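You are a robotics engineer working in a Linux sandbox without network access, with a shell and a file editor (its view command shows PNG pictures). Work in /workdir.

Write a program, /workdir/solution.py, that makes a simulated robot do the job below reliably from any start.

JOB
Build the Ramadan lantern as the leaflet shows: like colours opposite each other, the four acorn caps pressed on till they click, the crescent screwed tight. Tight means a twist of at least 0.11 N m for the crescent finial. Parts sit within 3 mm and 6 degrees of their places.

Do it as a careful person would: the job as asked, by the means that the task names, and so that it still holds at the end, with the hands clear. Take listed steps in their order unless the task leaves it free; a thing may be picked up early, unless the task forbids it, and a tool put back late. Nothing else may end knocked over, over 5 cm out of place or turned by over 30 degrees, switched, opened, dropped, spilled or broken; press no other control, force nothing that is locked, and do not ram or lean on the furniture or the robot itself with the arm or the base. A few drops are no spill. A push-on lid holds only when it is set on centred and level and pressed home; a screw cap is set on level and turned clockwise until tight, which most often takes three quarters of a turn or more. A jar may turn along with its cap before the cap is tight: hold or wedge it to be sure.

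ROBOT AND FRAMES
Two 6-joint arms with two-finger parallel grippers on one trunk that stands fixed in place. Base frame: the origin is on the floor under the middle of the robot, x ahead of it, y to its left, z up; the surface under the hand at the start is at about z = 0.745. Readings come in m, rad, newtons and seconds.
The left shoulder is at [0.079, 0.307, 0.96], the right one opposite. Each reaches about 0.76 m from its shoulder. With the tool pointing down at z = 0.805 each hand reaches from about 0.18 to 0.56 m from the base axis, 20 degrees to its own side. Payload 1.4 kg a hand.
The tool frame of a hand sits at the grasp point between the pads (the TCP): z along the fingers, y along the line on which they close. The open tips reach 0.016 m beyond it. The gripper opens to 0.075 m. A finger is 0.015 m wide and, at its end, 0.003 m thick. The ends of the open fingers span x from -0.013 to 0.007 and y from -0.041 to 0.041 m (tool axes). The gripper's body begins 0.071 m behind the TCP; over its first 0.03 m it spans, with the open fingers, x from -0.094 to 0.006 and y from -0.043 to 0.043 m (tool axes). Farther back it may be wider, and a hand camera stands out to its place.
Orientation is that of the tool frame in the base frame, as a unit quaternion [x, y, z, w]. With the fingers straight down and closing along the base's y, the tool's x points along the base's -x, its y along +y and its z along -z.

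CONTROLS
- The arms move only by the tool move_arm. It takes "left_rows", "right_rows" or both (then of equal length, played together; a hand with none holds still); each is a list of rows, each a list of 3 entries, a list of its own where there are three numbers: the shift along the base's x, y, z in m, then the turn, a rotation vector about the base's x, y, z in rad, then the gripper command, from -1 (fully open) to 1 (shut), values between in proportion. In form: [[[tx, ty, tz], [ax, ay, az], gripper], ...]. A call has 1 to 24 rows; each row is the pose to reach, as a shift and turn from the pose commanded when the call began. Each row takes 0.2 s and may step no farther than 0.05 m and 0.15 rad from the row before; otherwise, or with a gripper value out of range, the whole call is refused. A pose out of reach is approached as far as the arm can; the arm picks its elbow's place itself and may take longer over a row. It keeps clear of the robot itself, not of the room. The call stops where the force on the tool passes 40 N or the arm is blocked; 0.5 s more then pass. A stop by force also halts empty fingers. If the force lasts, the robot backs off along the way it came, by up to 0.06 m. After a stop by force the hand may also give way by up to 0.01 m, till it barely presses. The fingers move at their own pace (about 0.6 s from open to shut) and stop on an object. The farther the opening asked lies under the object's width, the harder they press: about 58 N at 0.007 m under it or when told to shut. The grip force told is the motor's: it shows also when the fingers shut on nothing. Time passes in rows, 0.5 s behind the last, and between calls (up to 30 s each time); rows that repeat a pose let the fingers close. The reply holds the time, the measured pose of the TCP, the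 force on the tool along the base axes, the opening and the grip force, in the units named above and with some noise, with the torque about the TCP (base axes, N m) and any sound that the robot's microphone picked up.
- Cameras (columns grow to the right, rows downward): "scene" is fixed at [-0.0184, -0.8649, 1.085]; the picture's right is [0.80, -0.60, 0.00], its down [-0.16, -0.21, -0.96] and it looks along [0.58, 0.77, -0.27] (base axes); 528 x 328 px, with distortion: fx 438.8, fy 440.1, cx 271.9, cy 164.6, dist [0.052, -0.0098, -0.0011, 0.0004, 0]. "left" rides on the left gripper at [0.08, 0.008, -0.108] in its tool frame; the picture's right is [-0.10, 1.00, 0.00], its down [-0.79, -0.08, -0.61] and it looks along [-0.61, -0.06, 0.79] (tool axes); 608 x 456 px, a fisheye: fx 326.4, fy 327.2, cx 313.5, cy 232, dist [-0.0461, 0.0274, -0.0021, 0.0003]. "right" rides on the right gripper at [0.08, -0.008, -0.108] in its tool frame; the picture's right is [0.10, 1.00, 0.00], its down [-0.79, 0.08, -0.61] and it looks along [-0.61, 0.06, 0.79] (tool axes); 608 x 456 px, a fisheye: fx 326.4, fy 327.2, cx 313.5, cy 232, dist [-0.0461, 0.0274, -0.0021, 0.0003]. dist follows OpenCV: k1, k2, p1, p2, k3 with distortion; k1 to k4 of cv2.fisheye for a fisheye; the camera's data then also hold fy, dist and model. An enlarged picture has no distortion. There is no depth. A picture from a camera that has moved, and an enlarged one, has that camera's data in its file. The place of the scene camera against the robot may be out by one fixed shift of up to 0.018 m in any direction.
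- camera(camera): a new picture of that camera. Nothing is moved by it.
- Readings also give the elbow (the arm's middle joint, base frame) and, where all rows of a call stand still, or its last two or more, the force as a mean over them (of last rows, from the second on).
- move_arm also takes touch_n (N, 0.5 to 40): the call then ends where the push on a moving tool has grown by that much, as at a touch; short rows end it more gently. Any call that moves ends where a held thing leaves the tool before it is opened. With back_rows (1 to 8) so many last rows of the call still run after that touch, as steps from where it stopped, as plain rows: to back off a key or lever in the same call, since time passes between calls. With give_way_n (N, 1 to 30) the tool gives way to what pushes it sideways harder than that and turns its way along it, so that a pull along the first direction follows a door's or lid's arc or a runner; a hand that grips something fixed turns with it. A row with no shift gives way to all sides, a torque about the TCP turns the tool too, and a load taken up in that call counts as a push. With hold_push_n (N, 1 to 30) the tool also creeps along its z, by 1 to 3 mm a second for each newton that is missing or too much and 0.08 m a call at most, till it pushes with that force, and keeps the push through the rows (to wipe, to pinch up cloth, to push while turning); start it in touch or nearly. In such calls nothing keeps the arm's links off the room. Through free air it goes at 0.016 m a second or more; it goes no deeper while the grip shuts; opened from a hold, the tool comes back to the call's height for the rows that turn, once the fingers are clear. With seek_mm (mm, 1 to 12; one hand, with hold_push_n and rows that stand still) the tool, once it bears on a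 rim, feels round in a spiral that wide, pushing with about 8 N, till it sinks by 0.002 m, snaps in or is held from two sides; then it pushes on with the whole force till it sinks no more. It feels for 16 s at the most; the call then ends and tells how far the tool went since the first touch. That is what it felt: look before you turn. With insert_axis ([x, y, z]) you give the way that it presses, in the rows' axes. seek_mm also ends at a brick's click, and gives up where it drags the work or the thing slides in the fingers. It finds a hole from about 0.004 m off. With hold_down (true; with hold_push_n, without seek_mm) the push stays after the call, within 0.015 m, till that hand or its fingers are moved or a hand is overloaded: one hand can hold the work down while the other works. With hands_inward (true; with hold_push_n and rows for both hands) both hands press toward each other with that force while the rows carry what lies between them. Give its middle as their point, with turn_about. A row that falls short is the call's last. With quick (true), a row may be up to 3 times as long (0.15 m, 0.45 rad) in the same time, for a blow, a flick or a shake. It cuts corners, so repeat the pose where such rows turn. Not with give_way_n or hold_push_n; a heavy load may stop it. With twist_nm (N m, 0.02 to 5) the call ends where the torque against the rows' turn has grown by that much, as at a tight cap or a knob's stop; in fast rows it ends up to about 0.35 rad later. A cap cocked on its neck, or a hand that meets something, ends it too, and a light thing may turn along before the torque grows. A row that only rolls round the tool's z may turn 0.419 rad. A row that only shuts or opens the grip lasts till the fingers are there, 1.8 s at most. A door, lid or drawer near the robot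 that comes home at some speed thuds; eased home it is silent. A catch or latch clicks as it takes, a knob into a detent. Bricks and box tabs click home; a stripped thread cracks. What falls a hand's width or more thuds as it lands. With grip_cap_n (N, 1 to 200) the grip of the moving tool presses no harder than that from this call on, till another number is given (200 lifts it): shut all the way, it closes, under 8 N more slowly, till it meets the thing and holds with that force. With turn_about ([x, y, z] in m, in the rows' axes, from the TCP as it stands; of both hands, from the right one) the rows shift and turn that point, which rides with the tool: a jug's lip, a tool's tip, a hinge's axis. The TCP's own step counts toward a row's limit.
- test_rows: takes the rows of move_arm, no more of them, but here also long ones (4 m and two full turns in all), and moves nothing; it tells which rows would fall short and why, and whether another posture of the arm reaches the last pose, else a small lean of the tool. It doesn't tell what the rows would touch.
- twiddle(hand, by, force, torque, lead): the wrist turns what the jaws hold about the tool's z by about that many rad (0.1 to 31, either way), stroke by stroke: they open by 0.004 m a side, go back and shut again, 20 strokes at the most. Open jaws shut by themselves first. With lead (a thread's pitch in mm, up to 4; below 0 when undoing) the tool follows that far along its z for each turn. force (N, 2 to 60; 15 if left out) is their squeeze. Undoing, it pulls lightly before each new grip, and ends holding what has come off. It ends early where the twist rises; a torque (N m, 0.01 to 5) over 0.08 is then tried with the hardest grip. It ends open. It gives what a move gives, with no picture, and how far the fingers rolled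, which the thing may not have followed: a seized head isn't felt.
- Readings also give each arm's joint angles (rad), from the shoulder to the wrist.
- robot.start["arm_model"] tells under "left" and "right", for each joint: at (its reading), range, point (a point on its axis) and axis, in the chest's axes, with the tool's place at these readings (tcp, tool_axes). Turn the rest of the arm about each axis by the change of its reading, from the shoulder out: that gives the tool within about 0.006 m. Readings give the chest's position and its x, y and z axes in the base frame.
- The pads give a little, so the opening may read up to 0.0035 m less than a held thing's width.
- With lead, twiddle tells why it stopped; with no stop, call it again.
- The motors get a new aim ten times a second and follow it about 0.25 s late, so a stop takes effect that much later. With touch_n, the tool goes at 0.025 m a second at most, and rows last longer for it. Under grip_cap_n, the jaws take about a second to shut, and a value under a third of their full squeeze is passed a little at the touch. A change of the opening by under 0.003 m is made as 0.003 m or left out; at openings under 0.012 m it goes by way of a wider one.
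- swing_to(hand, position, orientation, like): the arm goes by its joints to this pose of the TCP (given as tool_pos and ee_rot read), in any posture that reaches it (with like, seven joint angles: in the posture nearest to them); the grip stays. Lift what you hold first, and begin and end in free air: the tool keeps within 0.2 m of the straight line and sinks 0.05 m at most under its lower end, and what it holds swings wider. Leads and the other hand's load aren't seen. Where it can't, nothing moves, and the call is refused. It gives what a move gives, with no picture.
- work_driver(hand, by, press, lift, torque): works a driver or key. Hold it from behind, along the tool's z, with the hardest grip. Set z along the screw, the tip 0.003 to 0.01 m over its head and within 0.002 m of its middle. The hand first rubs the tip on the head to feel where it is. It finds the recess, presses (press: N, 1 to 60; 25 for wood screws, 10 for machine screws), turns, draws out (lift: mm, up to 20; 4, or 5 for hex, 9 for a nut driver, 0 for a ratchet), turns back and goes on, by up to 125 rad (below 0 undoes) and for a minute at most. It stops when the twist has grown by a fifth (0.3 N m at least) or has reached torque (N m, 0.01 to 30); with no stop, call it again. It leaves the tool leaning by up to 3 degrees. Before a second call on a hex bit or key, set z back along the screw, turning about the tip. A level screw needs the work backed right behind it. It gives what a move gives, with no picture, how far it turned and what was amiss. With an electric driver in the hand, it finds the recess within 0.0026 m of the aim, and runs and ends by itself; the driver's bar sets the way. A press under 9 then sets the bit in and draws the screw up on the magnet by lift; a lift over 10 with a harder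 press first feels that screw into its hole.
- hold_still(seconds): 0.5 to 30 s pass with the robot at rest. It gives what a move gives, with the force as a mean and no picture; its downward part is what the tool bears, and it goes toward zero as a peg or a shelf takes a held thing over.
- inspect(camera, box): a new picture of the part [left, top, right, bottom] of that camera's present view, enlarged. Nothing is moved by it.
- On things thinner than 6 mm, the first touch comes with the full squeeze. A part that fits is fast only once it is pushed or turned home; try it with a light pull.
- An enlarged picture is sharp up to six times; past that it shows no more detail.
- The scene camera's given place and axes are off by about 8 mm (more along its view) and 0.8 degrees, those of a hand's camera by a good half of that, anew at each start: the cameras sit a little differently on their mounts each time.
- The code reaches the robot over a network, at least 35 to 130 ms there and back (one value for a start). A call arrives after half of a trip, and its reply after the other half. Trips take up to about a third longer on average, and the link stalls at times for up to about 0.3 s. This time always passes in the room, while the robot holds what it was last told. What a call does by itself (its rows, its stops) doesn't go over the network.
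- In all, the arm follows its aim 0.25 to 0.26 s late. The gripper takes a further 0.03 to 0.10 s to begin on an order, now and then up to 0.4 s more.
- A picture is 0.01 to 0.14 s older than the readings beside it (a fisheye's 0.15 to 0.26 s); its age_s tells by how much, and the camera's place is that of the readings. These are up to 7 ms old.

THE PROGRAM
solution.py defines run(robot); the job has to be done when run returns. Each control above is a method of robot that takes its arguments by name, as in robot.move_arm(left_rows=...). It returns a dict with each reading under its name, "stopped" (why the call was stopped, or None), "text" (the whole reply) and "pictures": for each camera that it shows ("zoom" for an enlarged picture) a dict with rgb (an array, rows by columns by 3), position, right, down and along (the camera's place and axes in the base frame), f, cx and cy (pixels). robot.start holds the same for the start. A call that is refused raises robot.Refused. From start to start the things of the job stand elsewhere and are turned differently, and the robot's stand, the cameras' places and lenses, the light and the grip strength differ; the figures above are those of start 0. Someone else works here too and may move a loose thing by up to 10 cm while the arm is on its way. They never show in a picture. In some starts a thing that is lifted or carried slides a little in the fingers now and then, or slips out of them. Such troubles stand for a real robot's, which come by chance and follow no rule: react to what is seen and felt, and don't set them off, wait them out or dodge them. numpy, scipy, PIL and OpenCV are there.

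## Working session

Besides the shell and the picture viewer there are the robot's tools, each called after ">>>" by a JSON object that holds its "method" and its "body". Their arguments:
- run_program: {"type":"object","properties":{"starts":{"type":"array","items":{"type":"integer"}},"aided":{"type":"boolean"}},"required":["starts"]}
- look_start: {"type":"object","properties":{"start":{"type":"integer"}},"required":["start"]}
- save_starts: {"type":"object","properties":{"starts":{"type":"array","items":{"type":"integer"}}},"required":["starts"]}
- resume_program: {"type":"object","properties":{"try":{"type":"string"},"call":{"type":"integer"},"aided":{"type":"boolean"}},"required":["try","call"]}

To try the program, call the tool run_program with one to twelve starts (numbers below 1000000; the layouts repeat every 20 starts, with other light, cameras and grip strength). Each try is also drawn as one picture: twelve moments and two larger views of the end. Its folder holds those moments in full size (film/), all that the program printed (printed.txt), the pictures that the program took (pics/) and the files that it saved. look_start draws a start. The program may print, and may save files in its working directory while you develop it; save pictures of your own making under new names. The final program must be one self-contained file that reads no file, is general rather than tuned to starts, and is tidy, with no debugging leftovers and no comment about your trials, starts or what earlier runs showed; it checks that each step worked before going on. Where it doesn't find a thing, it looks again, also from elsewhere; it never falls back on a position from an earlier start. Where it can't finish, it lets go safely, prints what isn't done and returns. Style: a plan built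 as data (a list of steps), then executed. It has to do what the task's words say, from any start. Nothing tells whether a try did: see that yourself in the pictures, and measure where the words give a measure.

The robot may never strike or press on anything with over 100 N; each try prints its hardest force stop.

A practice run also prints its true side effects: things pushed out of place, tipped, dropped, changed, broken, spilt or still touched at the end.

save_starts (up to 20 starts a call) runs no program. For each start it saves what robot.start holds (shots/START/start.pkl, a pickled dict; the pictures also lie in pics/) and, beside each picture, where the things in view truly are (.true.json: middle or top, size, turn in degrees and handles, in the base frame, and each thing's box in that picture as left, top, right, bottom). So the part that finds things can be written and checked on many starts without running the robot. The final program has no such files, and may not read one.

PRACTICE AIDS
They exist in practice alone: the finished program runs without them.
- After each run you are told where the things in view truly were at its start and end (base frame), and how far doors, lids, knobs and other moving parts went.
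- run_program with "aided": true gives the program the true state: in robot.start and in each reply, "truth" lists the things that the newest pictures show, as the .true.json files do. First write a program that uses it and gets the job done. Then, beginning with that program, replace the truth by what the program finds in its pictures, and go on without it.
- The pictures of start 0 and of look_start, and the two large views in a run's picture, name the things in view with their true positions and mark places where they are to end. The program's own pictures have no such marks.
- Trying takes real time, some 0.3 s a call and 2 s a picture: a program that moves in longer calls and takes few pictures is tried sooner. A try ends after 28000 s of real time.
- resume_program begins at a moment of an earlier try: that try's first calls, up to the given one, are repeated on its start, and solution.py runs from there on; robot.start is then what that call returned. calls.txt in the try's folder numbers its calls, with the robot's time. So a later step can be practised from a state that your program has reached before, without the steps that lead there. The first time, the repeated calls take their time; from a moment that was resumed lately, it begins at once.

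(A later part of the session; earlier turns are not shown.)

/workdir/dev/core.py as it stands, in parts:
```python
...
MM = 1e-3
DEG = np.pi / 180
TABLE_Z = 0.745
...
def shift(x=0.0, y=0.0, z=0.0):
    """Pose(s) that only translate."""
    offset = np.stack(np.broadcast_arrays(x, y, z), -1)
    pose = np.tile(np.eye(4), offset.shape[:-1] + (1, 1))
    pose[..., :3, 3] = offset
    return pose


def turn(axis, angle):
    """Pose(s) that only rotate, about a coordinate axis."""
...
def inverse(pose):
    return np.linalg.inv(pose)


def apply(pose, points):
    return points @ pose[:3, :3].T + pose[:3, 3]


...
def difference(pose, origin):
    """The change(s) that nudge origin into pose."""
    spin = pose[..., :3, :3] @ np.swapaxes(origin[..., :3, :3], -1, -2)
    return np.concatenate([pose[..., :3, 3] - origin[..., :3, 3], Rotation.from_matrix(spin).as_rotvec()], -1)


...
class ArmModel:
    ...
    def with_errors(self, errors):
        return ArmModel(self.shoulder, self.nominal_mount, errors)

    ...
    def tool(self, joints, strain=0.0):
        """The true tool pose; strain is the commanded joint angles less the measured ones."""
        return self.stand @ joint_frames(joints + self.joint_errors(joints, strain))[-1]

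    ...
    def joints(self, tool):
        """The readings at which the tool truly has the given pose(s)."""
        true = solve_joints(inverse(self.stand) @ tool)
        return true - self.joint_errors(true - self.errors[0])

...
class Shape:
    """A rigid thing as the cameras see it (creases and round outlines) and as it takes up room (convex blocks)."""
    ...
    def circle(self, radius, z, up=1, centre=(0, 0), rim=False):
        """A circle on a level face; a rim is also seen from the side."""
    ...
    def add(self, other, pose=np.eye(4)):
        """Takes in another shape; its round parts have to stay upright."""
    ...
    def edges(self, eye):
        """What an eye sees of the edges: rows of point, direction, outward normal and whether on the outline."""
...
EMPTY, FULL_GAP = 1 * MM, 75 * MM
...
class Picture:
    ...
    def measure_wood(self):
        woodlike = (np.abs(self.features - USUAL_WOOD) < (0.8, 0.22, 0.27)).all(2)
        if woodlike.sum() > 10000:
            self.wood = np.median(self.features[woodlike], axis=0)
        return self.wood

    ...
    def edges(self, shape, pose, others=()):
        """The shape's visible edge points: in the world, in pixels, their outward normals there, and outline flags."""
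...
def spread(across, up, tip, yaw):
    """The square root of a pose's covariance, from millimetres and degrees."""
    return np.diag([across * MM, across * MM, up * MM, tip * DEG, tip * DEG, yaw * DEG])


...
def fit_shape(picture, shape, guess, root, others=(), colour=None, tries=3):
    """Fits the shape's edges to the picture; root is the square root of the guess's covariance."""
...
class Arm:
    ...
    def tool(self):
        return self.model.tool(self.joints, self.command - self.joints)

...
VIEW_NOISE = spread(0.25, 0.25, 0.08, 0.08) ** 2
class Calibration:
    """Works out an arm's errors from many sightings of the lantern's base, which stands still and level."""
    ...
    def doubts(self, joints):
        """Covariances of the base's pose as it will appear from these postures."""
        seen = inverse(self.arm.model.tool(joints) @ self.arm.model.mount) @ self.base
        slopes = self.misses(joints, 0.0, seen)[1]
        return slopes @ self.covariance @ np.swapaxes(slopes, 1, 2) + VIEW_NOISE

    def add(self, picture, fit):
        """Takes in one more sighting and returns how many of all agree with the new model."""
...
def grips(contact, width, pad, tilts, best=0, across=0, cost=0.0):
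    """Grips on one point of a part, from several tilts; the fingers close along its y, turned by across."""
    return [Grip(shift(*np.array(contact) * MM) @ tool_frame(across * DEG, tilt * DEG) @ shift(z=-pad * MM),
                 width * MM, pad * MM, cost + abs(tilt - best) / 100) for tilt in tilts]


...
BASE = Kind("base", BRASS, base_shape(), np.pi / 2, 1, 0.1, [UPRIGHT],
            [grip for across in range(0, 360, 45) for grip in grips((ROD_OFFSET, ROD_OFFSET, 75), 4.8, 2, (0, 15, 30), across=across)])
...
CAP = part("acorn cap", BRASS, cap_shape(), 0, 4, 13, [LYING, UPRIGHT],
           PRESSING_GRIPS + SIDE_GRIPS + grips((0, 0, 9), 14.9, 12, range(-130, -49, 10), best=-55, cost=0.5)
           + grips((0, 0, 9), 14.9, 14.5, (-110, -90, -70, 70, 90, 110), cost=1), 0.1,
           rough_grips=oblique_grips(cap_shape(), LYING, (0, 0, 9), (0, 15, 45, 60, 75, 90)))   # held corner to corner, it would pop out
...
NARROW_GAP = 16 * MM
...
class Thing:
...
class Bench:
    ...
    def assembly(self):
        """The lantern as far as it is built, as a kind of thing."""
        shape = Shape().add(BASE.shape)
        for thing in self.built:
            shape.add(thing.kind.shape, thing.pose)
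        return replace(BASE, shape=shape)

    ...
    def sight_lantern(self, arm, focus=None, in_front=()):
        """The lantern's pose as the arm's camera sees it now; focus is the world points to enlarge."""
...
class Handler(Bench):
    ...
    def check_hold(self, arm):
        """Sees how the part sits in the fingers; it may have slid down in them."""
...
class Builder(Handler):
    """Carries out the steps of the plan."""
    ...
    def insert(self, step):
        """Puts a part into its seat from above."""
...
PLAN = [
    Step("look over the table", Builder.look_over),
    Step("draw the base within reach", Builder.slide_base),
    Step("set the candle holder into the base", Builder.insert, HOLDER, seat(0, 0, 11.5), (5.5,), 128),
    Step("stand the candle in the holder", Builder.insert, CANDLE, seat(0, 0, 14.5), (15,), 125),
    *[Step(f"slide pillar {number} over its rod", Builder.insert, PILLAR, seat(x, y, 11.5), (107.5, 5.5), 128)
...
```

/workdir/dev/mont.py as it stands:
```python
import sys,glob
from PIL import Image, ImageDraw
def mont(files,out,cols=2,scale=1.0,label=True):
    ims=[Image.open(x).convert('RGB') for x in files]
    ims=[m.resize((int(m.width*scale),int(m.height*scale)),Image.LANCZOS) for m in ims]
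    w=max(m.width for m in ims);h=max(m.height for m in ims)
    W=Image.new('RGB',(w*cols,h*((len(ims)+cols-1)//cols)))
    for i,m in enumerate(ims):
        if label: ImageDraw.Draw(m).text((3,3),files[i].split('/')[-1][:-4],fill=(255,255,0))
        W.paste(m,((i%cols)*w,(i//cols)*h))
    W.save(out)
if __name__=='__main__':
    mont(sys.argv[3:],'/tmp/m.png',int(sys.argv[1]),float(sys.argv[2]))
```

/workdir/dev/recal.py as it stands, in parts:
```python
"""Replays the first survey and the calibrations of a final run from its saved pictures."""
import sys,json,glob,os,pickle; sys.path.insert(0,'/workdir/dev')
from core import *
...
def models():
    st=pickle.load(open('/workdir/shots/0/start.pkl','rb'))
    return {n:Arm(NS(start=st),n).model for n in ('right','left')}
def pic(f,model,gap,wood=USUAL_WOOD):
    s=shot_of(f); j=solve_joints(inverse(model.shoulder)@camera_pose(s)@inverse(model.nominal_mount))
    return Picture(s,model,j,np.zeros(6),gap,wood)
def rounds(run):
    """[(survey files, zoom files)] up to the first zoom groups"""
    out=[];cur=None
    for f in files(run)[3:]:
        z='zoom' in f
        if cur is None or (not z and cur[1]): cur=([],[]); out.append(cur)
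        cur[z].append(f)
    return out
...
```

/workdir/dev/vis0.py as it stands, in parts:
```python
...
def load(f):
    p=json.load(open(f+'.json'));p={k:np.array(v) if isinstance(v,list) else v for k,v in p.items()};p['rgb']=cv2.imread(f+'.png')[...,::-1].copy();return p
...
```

View /tmp/m.png

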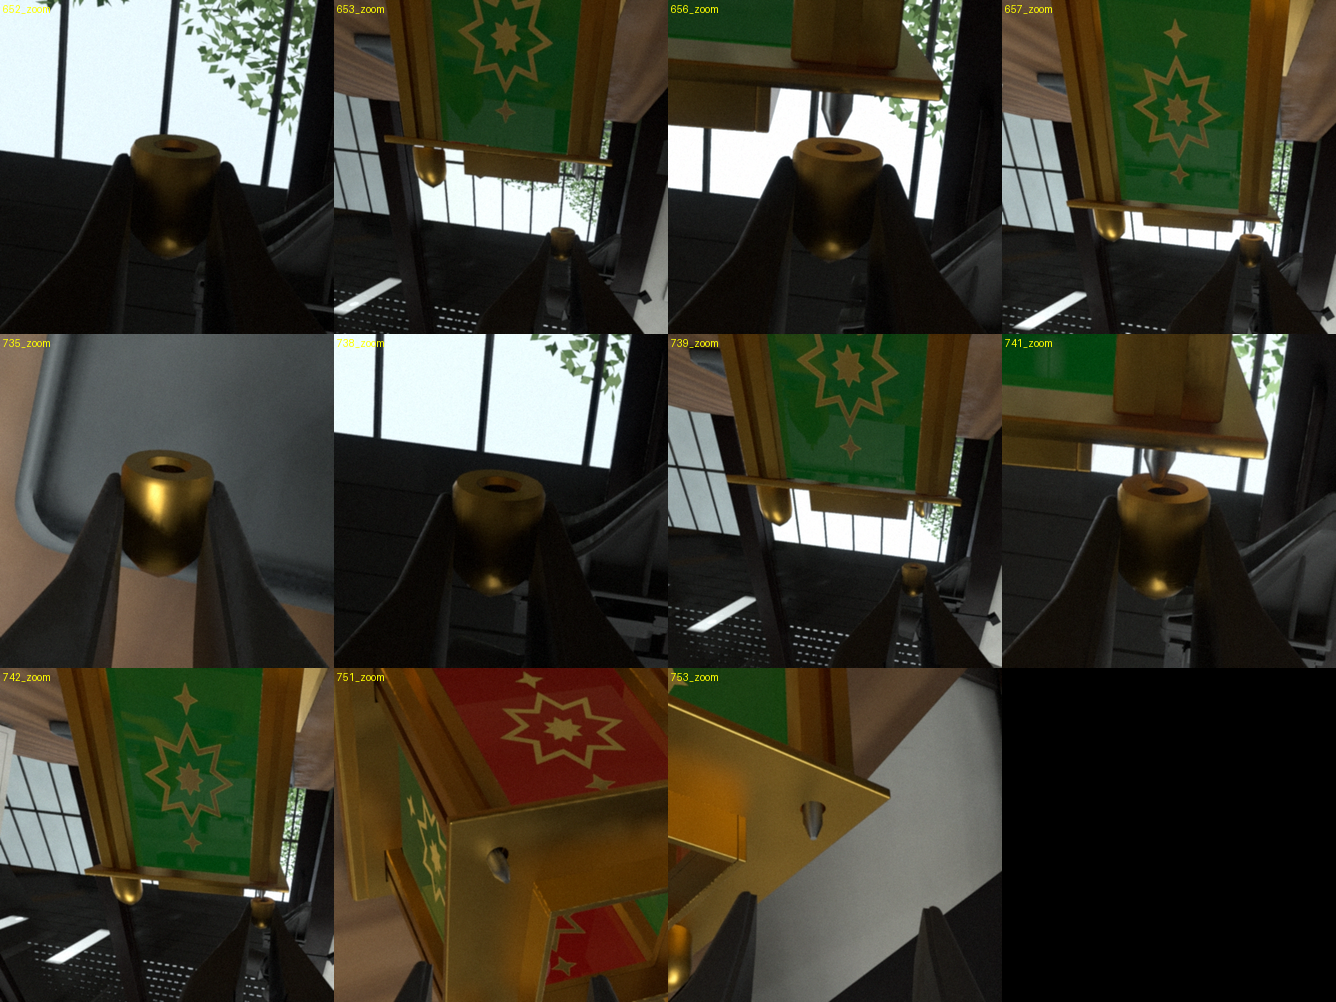

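```bash
cd /workdir && export OMP_NUM_THREADS=1 OPENBLAS_NUM_THREADS=1 && cat > /tmp/d126.py <<'E'
import sys; sys.path.insert(0,'/workdir/dev')
from recal import *
import core
np.set_printoptions(suppress=True,precision=1,linewidth=160)
run='041_start126'
M=models(); R=rounds(run); print([(len(a),len(b)) for a,b in R[:4]])
L=shift(.413,.035,TABLE_Z)@turn(Z,-65*DEG)
arm=NS(model=M['right']); C=Calibration(arm,L)
for f in R[2][1][:14]:
    p=pic(f,arm.model,FULL_GAP)
    fit=fit_shape(p,BASE.shape,L,np.linalg.cholesky(C.doubts(p.joints[None])[0]+4*VIEW_NOISE))
    n=C.add(p,fit) if fit.quality>.55 else 0
    if n>=10: break
print('agree',n); M=arm.model
pickle.dump(M.errors,open('/tmp/e126.pkl','wb'))
L=shift(.344,.0245,TABLE_Z)@turn(Z,-8*DEG)
wood=pic(f'runs/{run}/pics/755_right.png',M,NARROW_GAP).measure_wood()
B=Builder.__new__(Builder); B.arms=[]; B.lantern=L; B.built=[Thing(s.kind,s.seat) for s in PLAN[2:16]]; B.loose=[]
seat=PLAN[16].seat
old=core.fit_shape
def loud(p,shape,guess,root,*a,**k):
    f=old(p,shape,guess,root,*a,**k)
    print('      q %.2f n %d sur %.1f'%(f.quality,f.count,f.surprise),'in tool',(inverse(p.tool)@f.pose)[:3,3]*1e3,'axis tilt %.1f'%(np.arccos(-(inverse(p.tool)@f.pose)[2,2])/DEG))
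    return f
core.fit_shape=loud
tiles=[]
p=pic(f'runs/{run}/pics/738_zoom.png',M,.0133,wood); tilt=np.arccos(-p.tool[2,2])/DEG; print('tilt',tilt)
grip=grips((0,0,9),14.9,12,[round(tilt/5)*5])[0]
arm=NS(held=Thing(CAP,inverse(grip.pose)),grip=grip,width=.0133)
for n in (735,738,739,741,742):
    p=pic(f'runs/{run}/pics/{n}_zoom.png',M,0.0133,wood); arm.tool=p.tool; arm.look=lambda pts:p
    im=cv2.cvtColor(p.rgb,cv2.COLOR_RGB2BGR); im=(255*(im/255.)**.6).astype(np.uint8)
    if n in (739,742):
        pose=B.sight_lantern(arm,in_front=[(CAP.shape,p.tool@arm.held.pose)])[0]
        print(n,'lantern',difference(pose,L)/np.repeat([MM,DEG],3),'cap over seat',(inverse(pose@seat)@p.tool@arm.held.pose)[:3,3]*1e3)
        for u,v in p.edges(B.assembly().shape,pose)[1]: cv2.circle(im,(int(u),int(v)),1,(255,0,255),-1)
    else:
        try: B.check_hold(arm)
        except Trouble as t: print(t)
    w=p.tool@arm.held.pose
    print('  ',n,'held',arm.held.pose[:3,3]*1e3,'tilt %.1f'%(np.arccos(-arm.held.pose[2,2])/DEG),'world',w[:3,3]*1e3,w[:3,2]*10,'joints',p.joints/DEG)
    for u,v in p.edges(CAP.shape,w)[1]: cv2.circle(im,(int(u),int(v)),2,(0,0,255),-1)
    tiles.append(cv2.resize(im,(440,440)))
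tiles.append(0*tiles[0])
cv2.imwrite('/tmp/m.png',np.vstack([np.hstack(tiles[:3]),np.hstack(tiles[3:])]))
E
python3 /tmp/d126.py
```

```text
[(12, 1), (4, 10), (4, 180), (19, 5)]
agree 10
tilt 79.86839015166835
      q 0.68 n 112 sur 2.7 in tool [ 9.3 -0.9 13.1] axis tilt 79.6
      q 0.70 n 112 sur 1.4 in tool [ 9.6 -0.9 12.6] axis tilt 79.6
      q 0.69 n 112 sur 2.6 in tool [ 9.6 -0.9 12.6] axis tilt 79.5
      q 0.60 n 112 sur 2.2 in tool [ 4.5 -0.5 21.5] axis tilt 81.6
      q 0.53 n 115 sur 3.0 in tool [-1.5 -0.3 33.4] axis tilt 76.6
   735 held [ 9.3 -0.9 13.1] tilt 79.6 world [ 328.5 -402.1  804.2] [ 2.8 -9.6  0.2] joints [-33.7  27.1 113.   44.5  -6.3  41.8]
      q 0.65 n 111 sur 1.5 in tool [ 9.7 -1.  12.5] axis tilt 80.0
      q 0.70 n 112 sur 0.8 in tool [10.4 -1.  11.3] axis tilt 80.0
      q 0.69 n 112 sur 2.0 in tool [10.4 -1.  11.3] axis tilt 80.0
      q 0.24 n 122 sur 2.2 in tool [17.7 -0.7 12.6] axis tilt 83.7
      q 0.00 n 79 sur 4.7 in tool [34.8  2.4 14.1] axis tilt 80.0
   738 held [ 9.7 -1.  12.5] tilt 80.0 world [302.4 -10.  894.1] [ 0.  0. 10.] joints [ 30.6   7.5 158.5 -63.3 -50.2  -9.3]
      q 0.46 n 533 sur 1.9 in tool [149.  -36.8  79.9] axis tilt 79.8
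      q 0.57 n 528 sur 3.6 in tool [146.6 -36.5  78.9] axis tilt 79.9
739 lantern [-0.8  1.7  2.5 -0.1 -0.   0.4] cap over seat [ 4.4 -1.3 36.9]
   739 held [ 9.7 -1.  12.5] tilt 80.0 world [302.3  -9.9 894. ] [ 0.  0. 10.] joints [ 30.7   7.5 158.5 -63.3 -50.2  -9.3]
      q 0.66 n 112 sur 1.3 in tool [ 9.8 -0.9 12.2] axis tilt 79.6
      q 0.67 n 112 sur 0.4 in tool [ 9.8 -0.9 12.1] axis tilt 79.4
      q 0.65 n 99 sur 2.7 in tool [12.8 -0.8 19.1] axis tilt 62.7
      q 0.36 n 43 sur 1.5 in tool [30.1 -1.4 15.5] axis tilt 85.6
      q 0.63 n 25 sur 2.0 in tool [36.5 -0.7 15.1] axis tilt 94.5
   741 held [ 9.8 -0.9 12.2] tilt 79.6 world [297.2  -8.1 868.6] [-0.  -0.1 10. ] joints [ 31.8  16.5 160.3 -74.5 -49.2  -8.9]
      q 0.49 n 577 sur 2.9 in tool [123.5 -41.6  73.1] axis tilt 80.0
      q 0.50 n 573 sur 1.4 in tool [125.6 -41.   73. ] axis tilt 79.9
742 lantern [-0.9  1.7  1.1 -0.1  0.1  1. ] cap over seat [-1.4  0.2 13. ]
   742 held [ 9.8 -0.9 12.2] tilt 79.6 world [297.2  -8.1 868.7] [-0.  -0.1 10. ] joints [ 31.8  16.5 160.4 -74.5 -49.2  -8.9]
```

View /tmp/m.png

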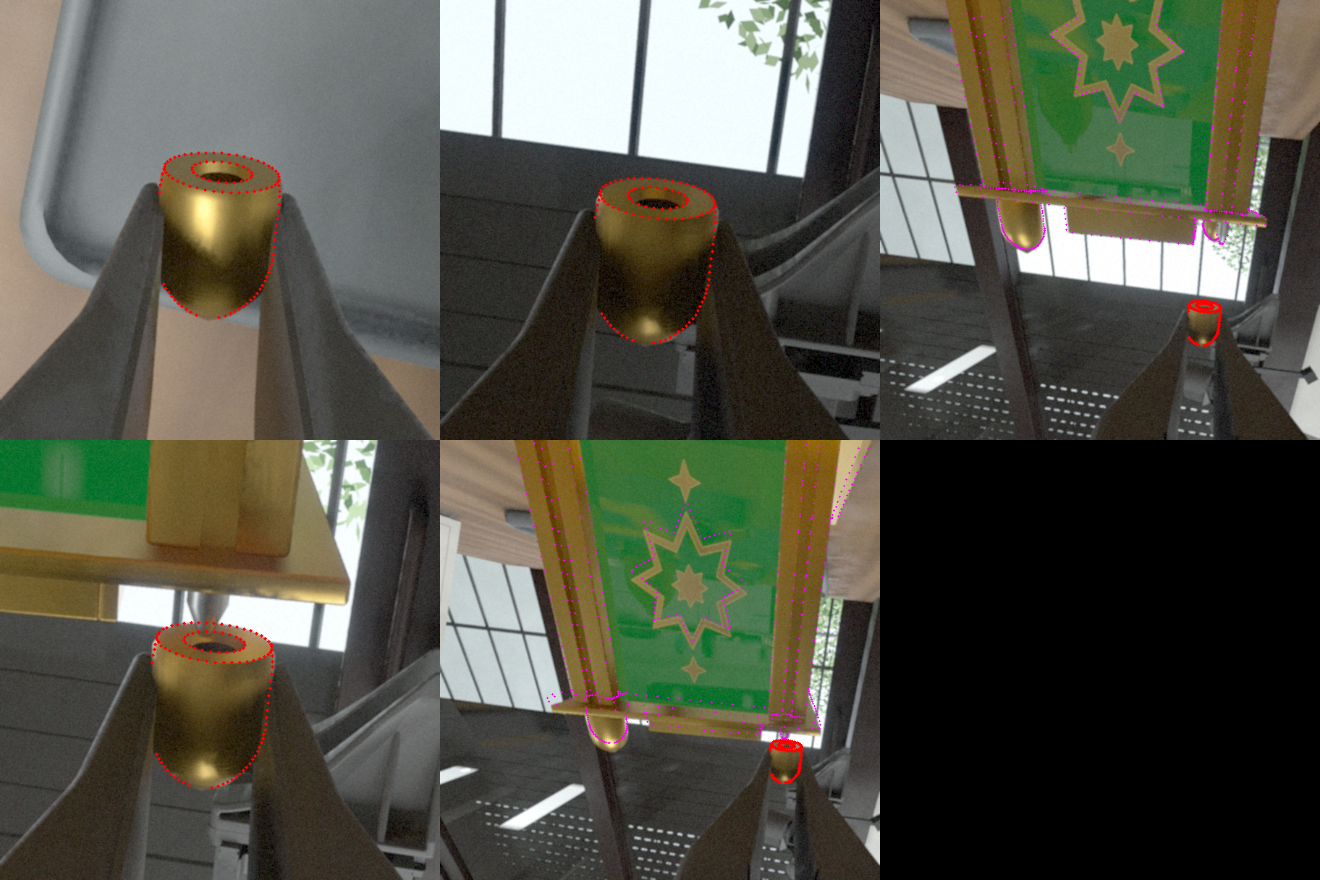

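```bash
cd /workdir && export OMP_NUM_THREADS=1 OPENBLAS_NUM_THREADS=1 && cat > /tmp/d126b.py <<'E'
import sys; sys.path.insert(0,'/workdir/dev')
from recal import *
np.set_printoptions(suppress=True,precision=1,linewidth=180)
run='041_start126'
M=models()['right'].with_errors(pickle.load(open('/tmp/e126.pkl','rb'))); print(M.errors*1e3)
L=shift(.344,.0245,TABLE_Z)@turn(Z,-8*DEG)
wood=pic(f'runs/{run}/pics/755_right.png',M,NARROW_GAP).measure_wood()
seat=PLAN[16].seat
held=None; tiles=[]
for n,k in ((653,15),(657,15),(667,15),(739,16),(742,16)):
    shape=Shape().add(BASE.shape)
    for s in PLAN[2:k]: shape.add(s.kind.shape,s.seat)
    p=pic(f'runs/{run}/pics/{n}_zoom.png',M,0.0133,wood)
    print(n,'joints',p.joints/DEG)
    for name,root in (('usual',spread(1.2,.4,.15,.6)),('wide',spread(5,.7,.2,3)),('free',spread(5,3,.5,3)),('freer',spread(6,5,1.5,3))):
        fit=fit_shape(p,shape,L,root)
        cap=apply(p.tool,np.array([9.8,-.9,12.2])*MM)
        print('   ',name,'q %.2f n %d sur %.1f'%(fit.quality,fit.count,fit.surprise),difference(fit.pose,L)/np.repeat([MM,DEG],3),'cap over seat',apply(inverse(fit.pose@seat),cap)*1e3)
        if n==742 and name!='usual':
            im=cv2.cvtColor(p.rgb,cv2.COLOR_RGB2BGR); im=(255*(im/255.)**.6).astype(np.uint8)
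            for u,v in p.edges(shape,fit.pose)[1]: cv2.circle(im,(int(u),int(v)),1,(255,0,255),-1)
            tiles.append(im)
cv2.imwrite('/tmp/m.png',np.hstack(tiles))
E
python3 /tmp/d126b.py
```

```text
[[  2.2 -14.7  17.9  31.6  -2.4 -34.5]
 [ -0.7  -5.8  -7.4  -2.8   3.3  -0.3]
 [  3.    2.4   3.4   1.9   5.2   2.8]
 [  0.    1.    0.7   3.2  -2.3   0. ]
 [ 13.7   1.7  -1.7  -6.4 -14.7   3.8]
 [ -0.3   2.7  -2.3   0.9   5.1  -1.6]]
653 joints [ 31.5   2.2 155.9 -49.3 -47.7 -13.9]
    usual q 0.53 n 678 sur 4.7 [-1.1  1.7  1.7 -0.1  0.   0.5] cap over seat [ 6.  -4.4 36.8]
    wide q 0.54 n 673 sur 2.7 [-1.1  1.9  1.8  0.   0.1  0.5] cap over seat [ 5.9 -4.3 36.7]
    free q 0.54 n 673 sur 0.9 [-1.2  2.   1.9  0.1  0.1  0.5] cap over seat [ 5.8 -4.2 36.6]
    freer q 0.54 n 674 sur 0.6 [-1.1  2.   1.9  0.1  0.1  0.5] cap over seat [ 5.8 -4.2 36.6]
657 joints [ 32.1   9.1 157.7 -57.  -47.7 -13.8]
    usual q 0.51 n 602 sur 1.4 [ 0.9  0.1  0.2 -0.   0.   0.6] cap over seat [-1.  -2.9 13.5]
    wide q 0.51 n 602 sur 0.5 [0.9 0.2 0.3 0.  0.  0.6] cap over seat [-1.  -2.8 13.5]
    free q 0.56 n 612 sur 1.2 [ 1.4  0.4  3.1  0.2 -0.  -0. ] cap over seat [-0.9 -3.1 10.9]
    freer q 0.56 n 610 sur 0.7 [ 1.5  0.4  3.2  0.4 -0.1 -0. ] cap over seat [-0.9 -2.9 10.9]
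667 joints [ 39.1 -11.7 128.2  31.2  -8.9  74.3]
    usual q 0.63 n 1290 sur 2.5 [-0.3  0.4 -0.7  0.1 -0.2  0.6] cap over seat [-27.2 -32.7  85.3]
    wide q 0.64 n 1290 sur 1.8 [-0.1  0.5 -1.   0.1 -0.2  0.6] cap over seat [-27.3 -32.7  85.6]
    free q 0.64 n 1290 sur 0.7 [ 0.   0.6 -1.2  0.1 -0.2  0.6] cap over seat [-27.4 -32.6  85.9]
    freer q 0.64 n 1290 sur 0.4 [ 0.   0.6 -1.2  0.1 -0.2  0.6] cap over seat [-27.3 -32.6  85.9]
739 joints [ 30.7   7.5 158.5 -63.3 -50.2  -9.3]
    usual q 0.46 n 533 sur 1.9 [-0.5  2.2 -0.   0.  -0.   0.1] cap over seat [ 4.2 -2.1 39.5]
    wide q 0.57 n 528 sur 3.6 [-0.8  1.7  2.5 -0.1 -0.   0.4] cap over seat [ 4.3 -1.6 36.9]
    free q 0.57 n 529 sur 1.0 [-0.7  1.8  2.6  0.  -0.1  0.4] cap over seat [ 4.4 -1.6 36.9]
    freer q 0.57 n 529 sur 0.6 [-0.7  1.8  2.6  0.  -0.1  0.4] cap over seat [ 4.4 -1.6 36.9]
742 joints [ 31.8  16.5 160.4 -74.5 -49.2  -8.9]
    usual q 0.49 n 577 sur 3.5 [-0.9  1.7  1.1 -0.1  0.1  0.9] cap over seat [-1.5  0.2 13. ]
    wide q 0.50 n 578 sur 2.0 [-0.9  1.8  1.3 -0.   0.1  1. ] cap over seat [-1.5  0.3 12.7]
    free q 0.58 n 582 sur 1.6 [-0.2  2.   4.   0.3 -0.3  0.5] cap over seat [-1.2  0.4 10.5]
    freer q 0.58 n 582 sur 1.0 [-0.2  2.1  4.1  0.4 -0.3  0.5] cap over seat [-1.2  0.5 10.5]
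```

View /tmp/m.png

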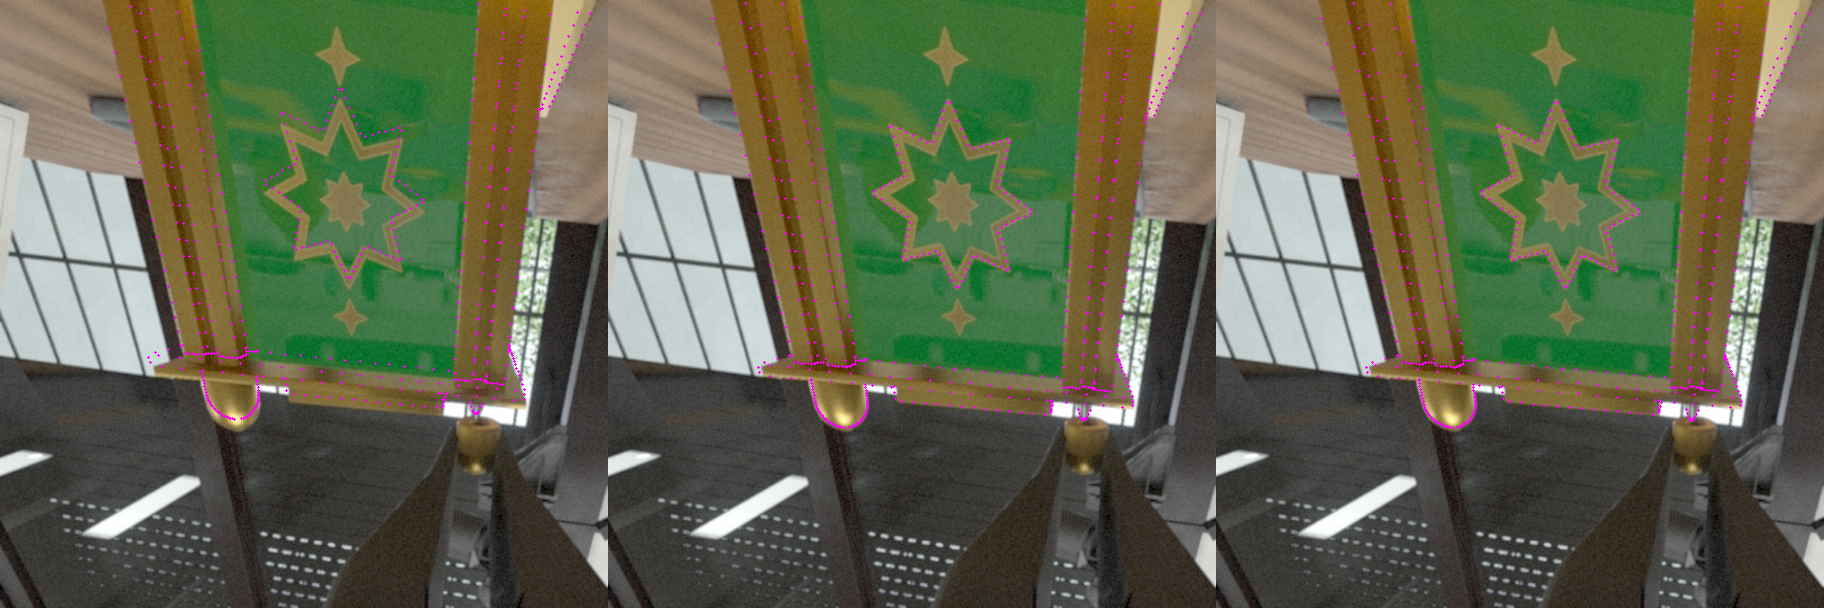

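```bash
cd /workdir && cat > solution.py <<'E'
def run(robot):
    print([line for line in robot.start["text"].splitlines() if "left" not in line and "chest" not in line])

    def shots(tag):
        robot.inspect(camera="right", box=[220, 130, 400, 310])
        r = robot.camera(camera="right")
        for t in r.get("truth", []):
            if "cap" in str(t.get("name", "")) and t["centre"][0] < 0.33 and t["centre"][1] < 0.03:
                print(tag, str(t)[:230])
    shots("held")
    r = robot.move_arm(right_rows=[[[0, 0, 0], [0, 0, 0], 0.25]])
    print(r["right_grip_width"], r["right_tool_pos"], r.get("heard"))
    shots("open")
E
```

```text
(no output)
```

>>> {"method": "resume_program", "body": {"try": "041_start126", "call": 687, "aided": true}}

```text
start 126: the program ran to its end; ended at 1524 s after 5 calls; force stops 0; side effects: none; picture: runs/042_start126/film.png
truly, at the start (base frame, m): brass lantern base middle [0.413, 0.035, 0.805], turned -65.0 degrees; grooved pillar middle [0.349, 0.207, 0.797], turned -90.0 degrees; grooved pillar middle [0.413, 0.207, 0.797], turned -90.0 degrees; grooved pillar middle [0.477, 0.207, 0.797], turned -90.0 degrees; grooved pillar middle [0.541, 0.207, 0.797], turned -90.0 degrees; red glass pane middle [0.385, 0.407, 0.794], turned -90.0 degrees; green glass pane middle [0.385, 0.302, 0.794], turned -90.0 degrees; green glass pane middle [0.505, 0.407, 0.794], turned -90.0 degrees; red glass pane middle [0.505, 0.302, 0.794], turned -90.0 degrees; candle holder middle [0.323, -0.32, 0.759], turned 7.0 degrees; battery candle middle [0.504, -0.405, 0.781], turned -178.0 degrees; lantern top plate middle [0.439, -0.204, 0.758], turned -4.0 degrees; lantern dome middle [0.43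, -0.319, 0.786], turned -160.0 degrees; acorn cap middle [0.529, -0.205, 0.757], turned -77.0 degrees; acorn cap middle [0.558, -0.275, 0.757], turned -128.0 degrees; acorn cap middle [0.565, -0.349, 0.757], turned 3.0 degrees
truly, at the end (base frame, m): brass lantern base middle [0.344, 0.024, 0.805], turned -8.0 degrees; grooved pillar middle [0.389, 0.059, 0.804], turned -98.0 degrees; grooved pillar middle [0.379, -0.02, 0.804], turned -98.0 degrees; grooved pillar middle [0.31, 0.07, 0.804], turned -8.0 degrees; grooved pillar middle [0.299, -0.01, 0.804], turned 172.0 degrees; red glass pane middle [0.384, 0.019, 0.806], turned 82.0 degrees; green glass pane middle [0.339, -0.015, 0.806], turned 173.0 degrees; green glass pane middle [0.349, 0.065, 0.806], turned 172.0 degrees; red glass pane middle [0.304, 0.03, 0.806], turned 82.0 degrees; candle holder middle [0.343, 0.023, 0.766], turned 96.0 degrees; battery candle middle [0.343, 0.023, 0.791], turned -94.0 degrees; lantern top plate middle [0.344, 0.025, 0.86], turned -98.0 degrees; lantern dome middle [0.43, -0.319, 0.786], turned -160.0 degrees; acorn cap middle [0.379, -0.021, 0.865], turned -76.0 degrees; acorn cap middle [0.253, 0.01, 0.754], turned 153.0 degrees; acorn cap middle [0.31, 0.069, 0.865], turned -29.0 degrees
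['t: 1522.5', 'right_tool_pos: [0.2827, -0.02, 0.9014]', 'right_ee_rot: [-0.486, 0.581, 0.438, 0.484]', 'right_ft_force: [-1.5, -1.1, -5.0]', 'right_moment: [0.06, -0.09, 0.04]', 'right_grip_width: 0.0132', 'right_grip_force: 57.9', 'right_joint angles: [0.546, 0.185, 0.0, 2.805, -1.185, 0.696, -0.141]', 'right_elbow: [0.118, -0.264, 1.22]', "right joints allow a turn about the tool's z of: [2.094, -1.222]"]
held {'name': 'acorn cap', 'centre': [0.293, -0.012, 0.887], 'size': [0.015, 0.015, 0.019], 'yaw': -81.0, 'tilt': 2, 'foot_top_z': [0.877, 0.897]}
0.0282 [0.2829, -0.0203, 0.9013] thud
open {'name': 'acorn cap', 'centre': [0.253, 0.01, 0.754], 'size': [0.015, 0.015, 0.019], 'yaw': 153.0, 'tilt': 0, 'foot_top_z': [0.745, 0.764]}
```

```bash
cd /workdir && cp dev/final_041.py solution.py; export OMP_NUM_THREADS=1; python3 dev/mont.py 2 1 $(ls runs/042_start126/pics/*.png)
```

```text
(no output)
```

View /tmp/m.png

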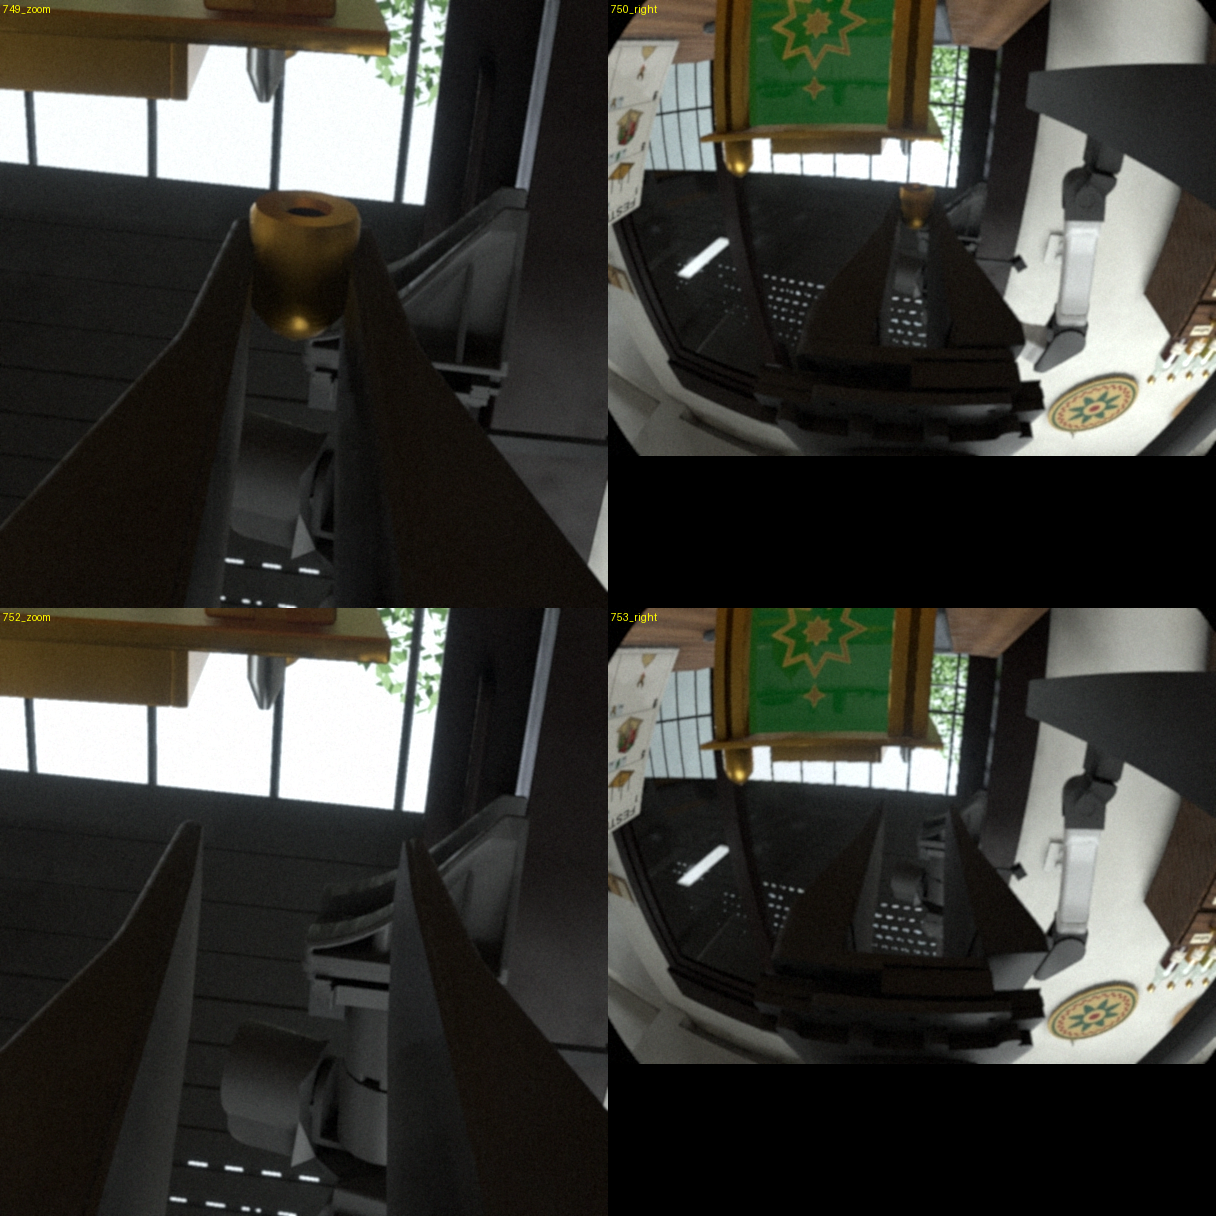

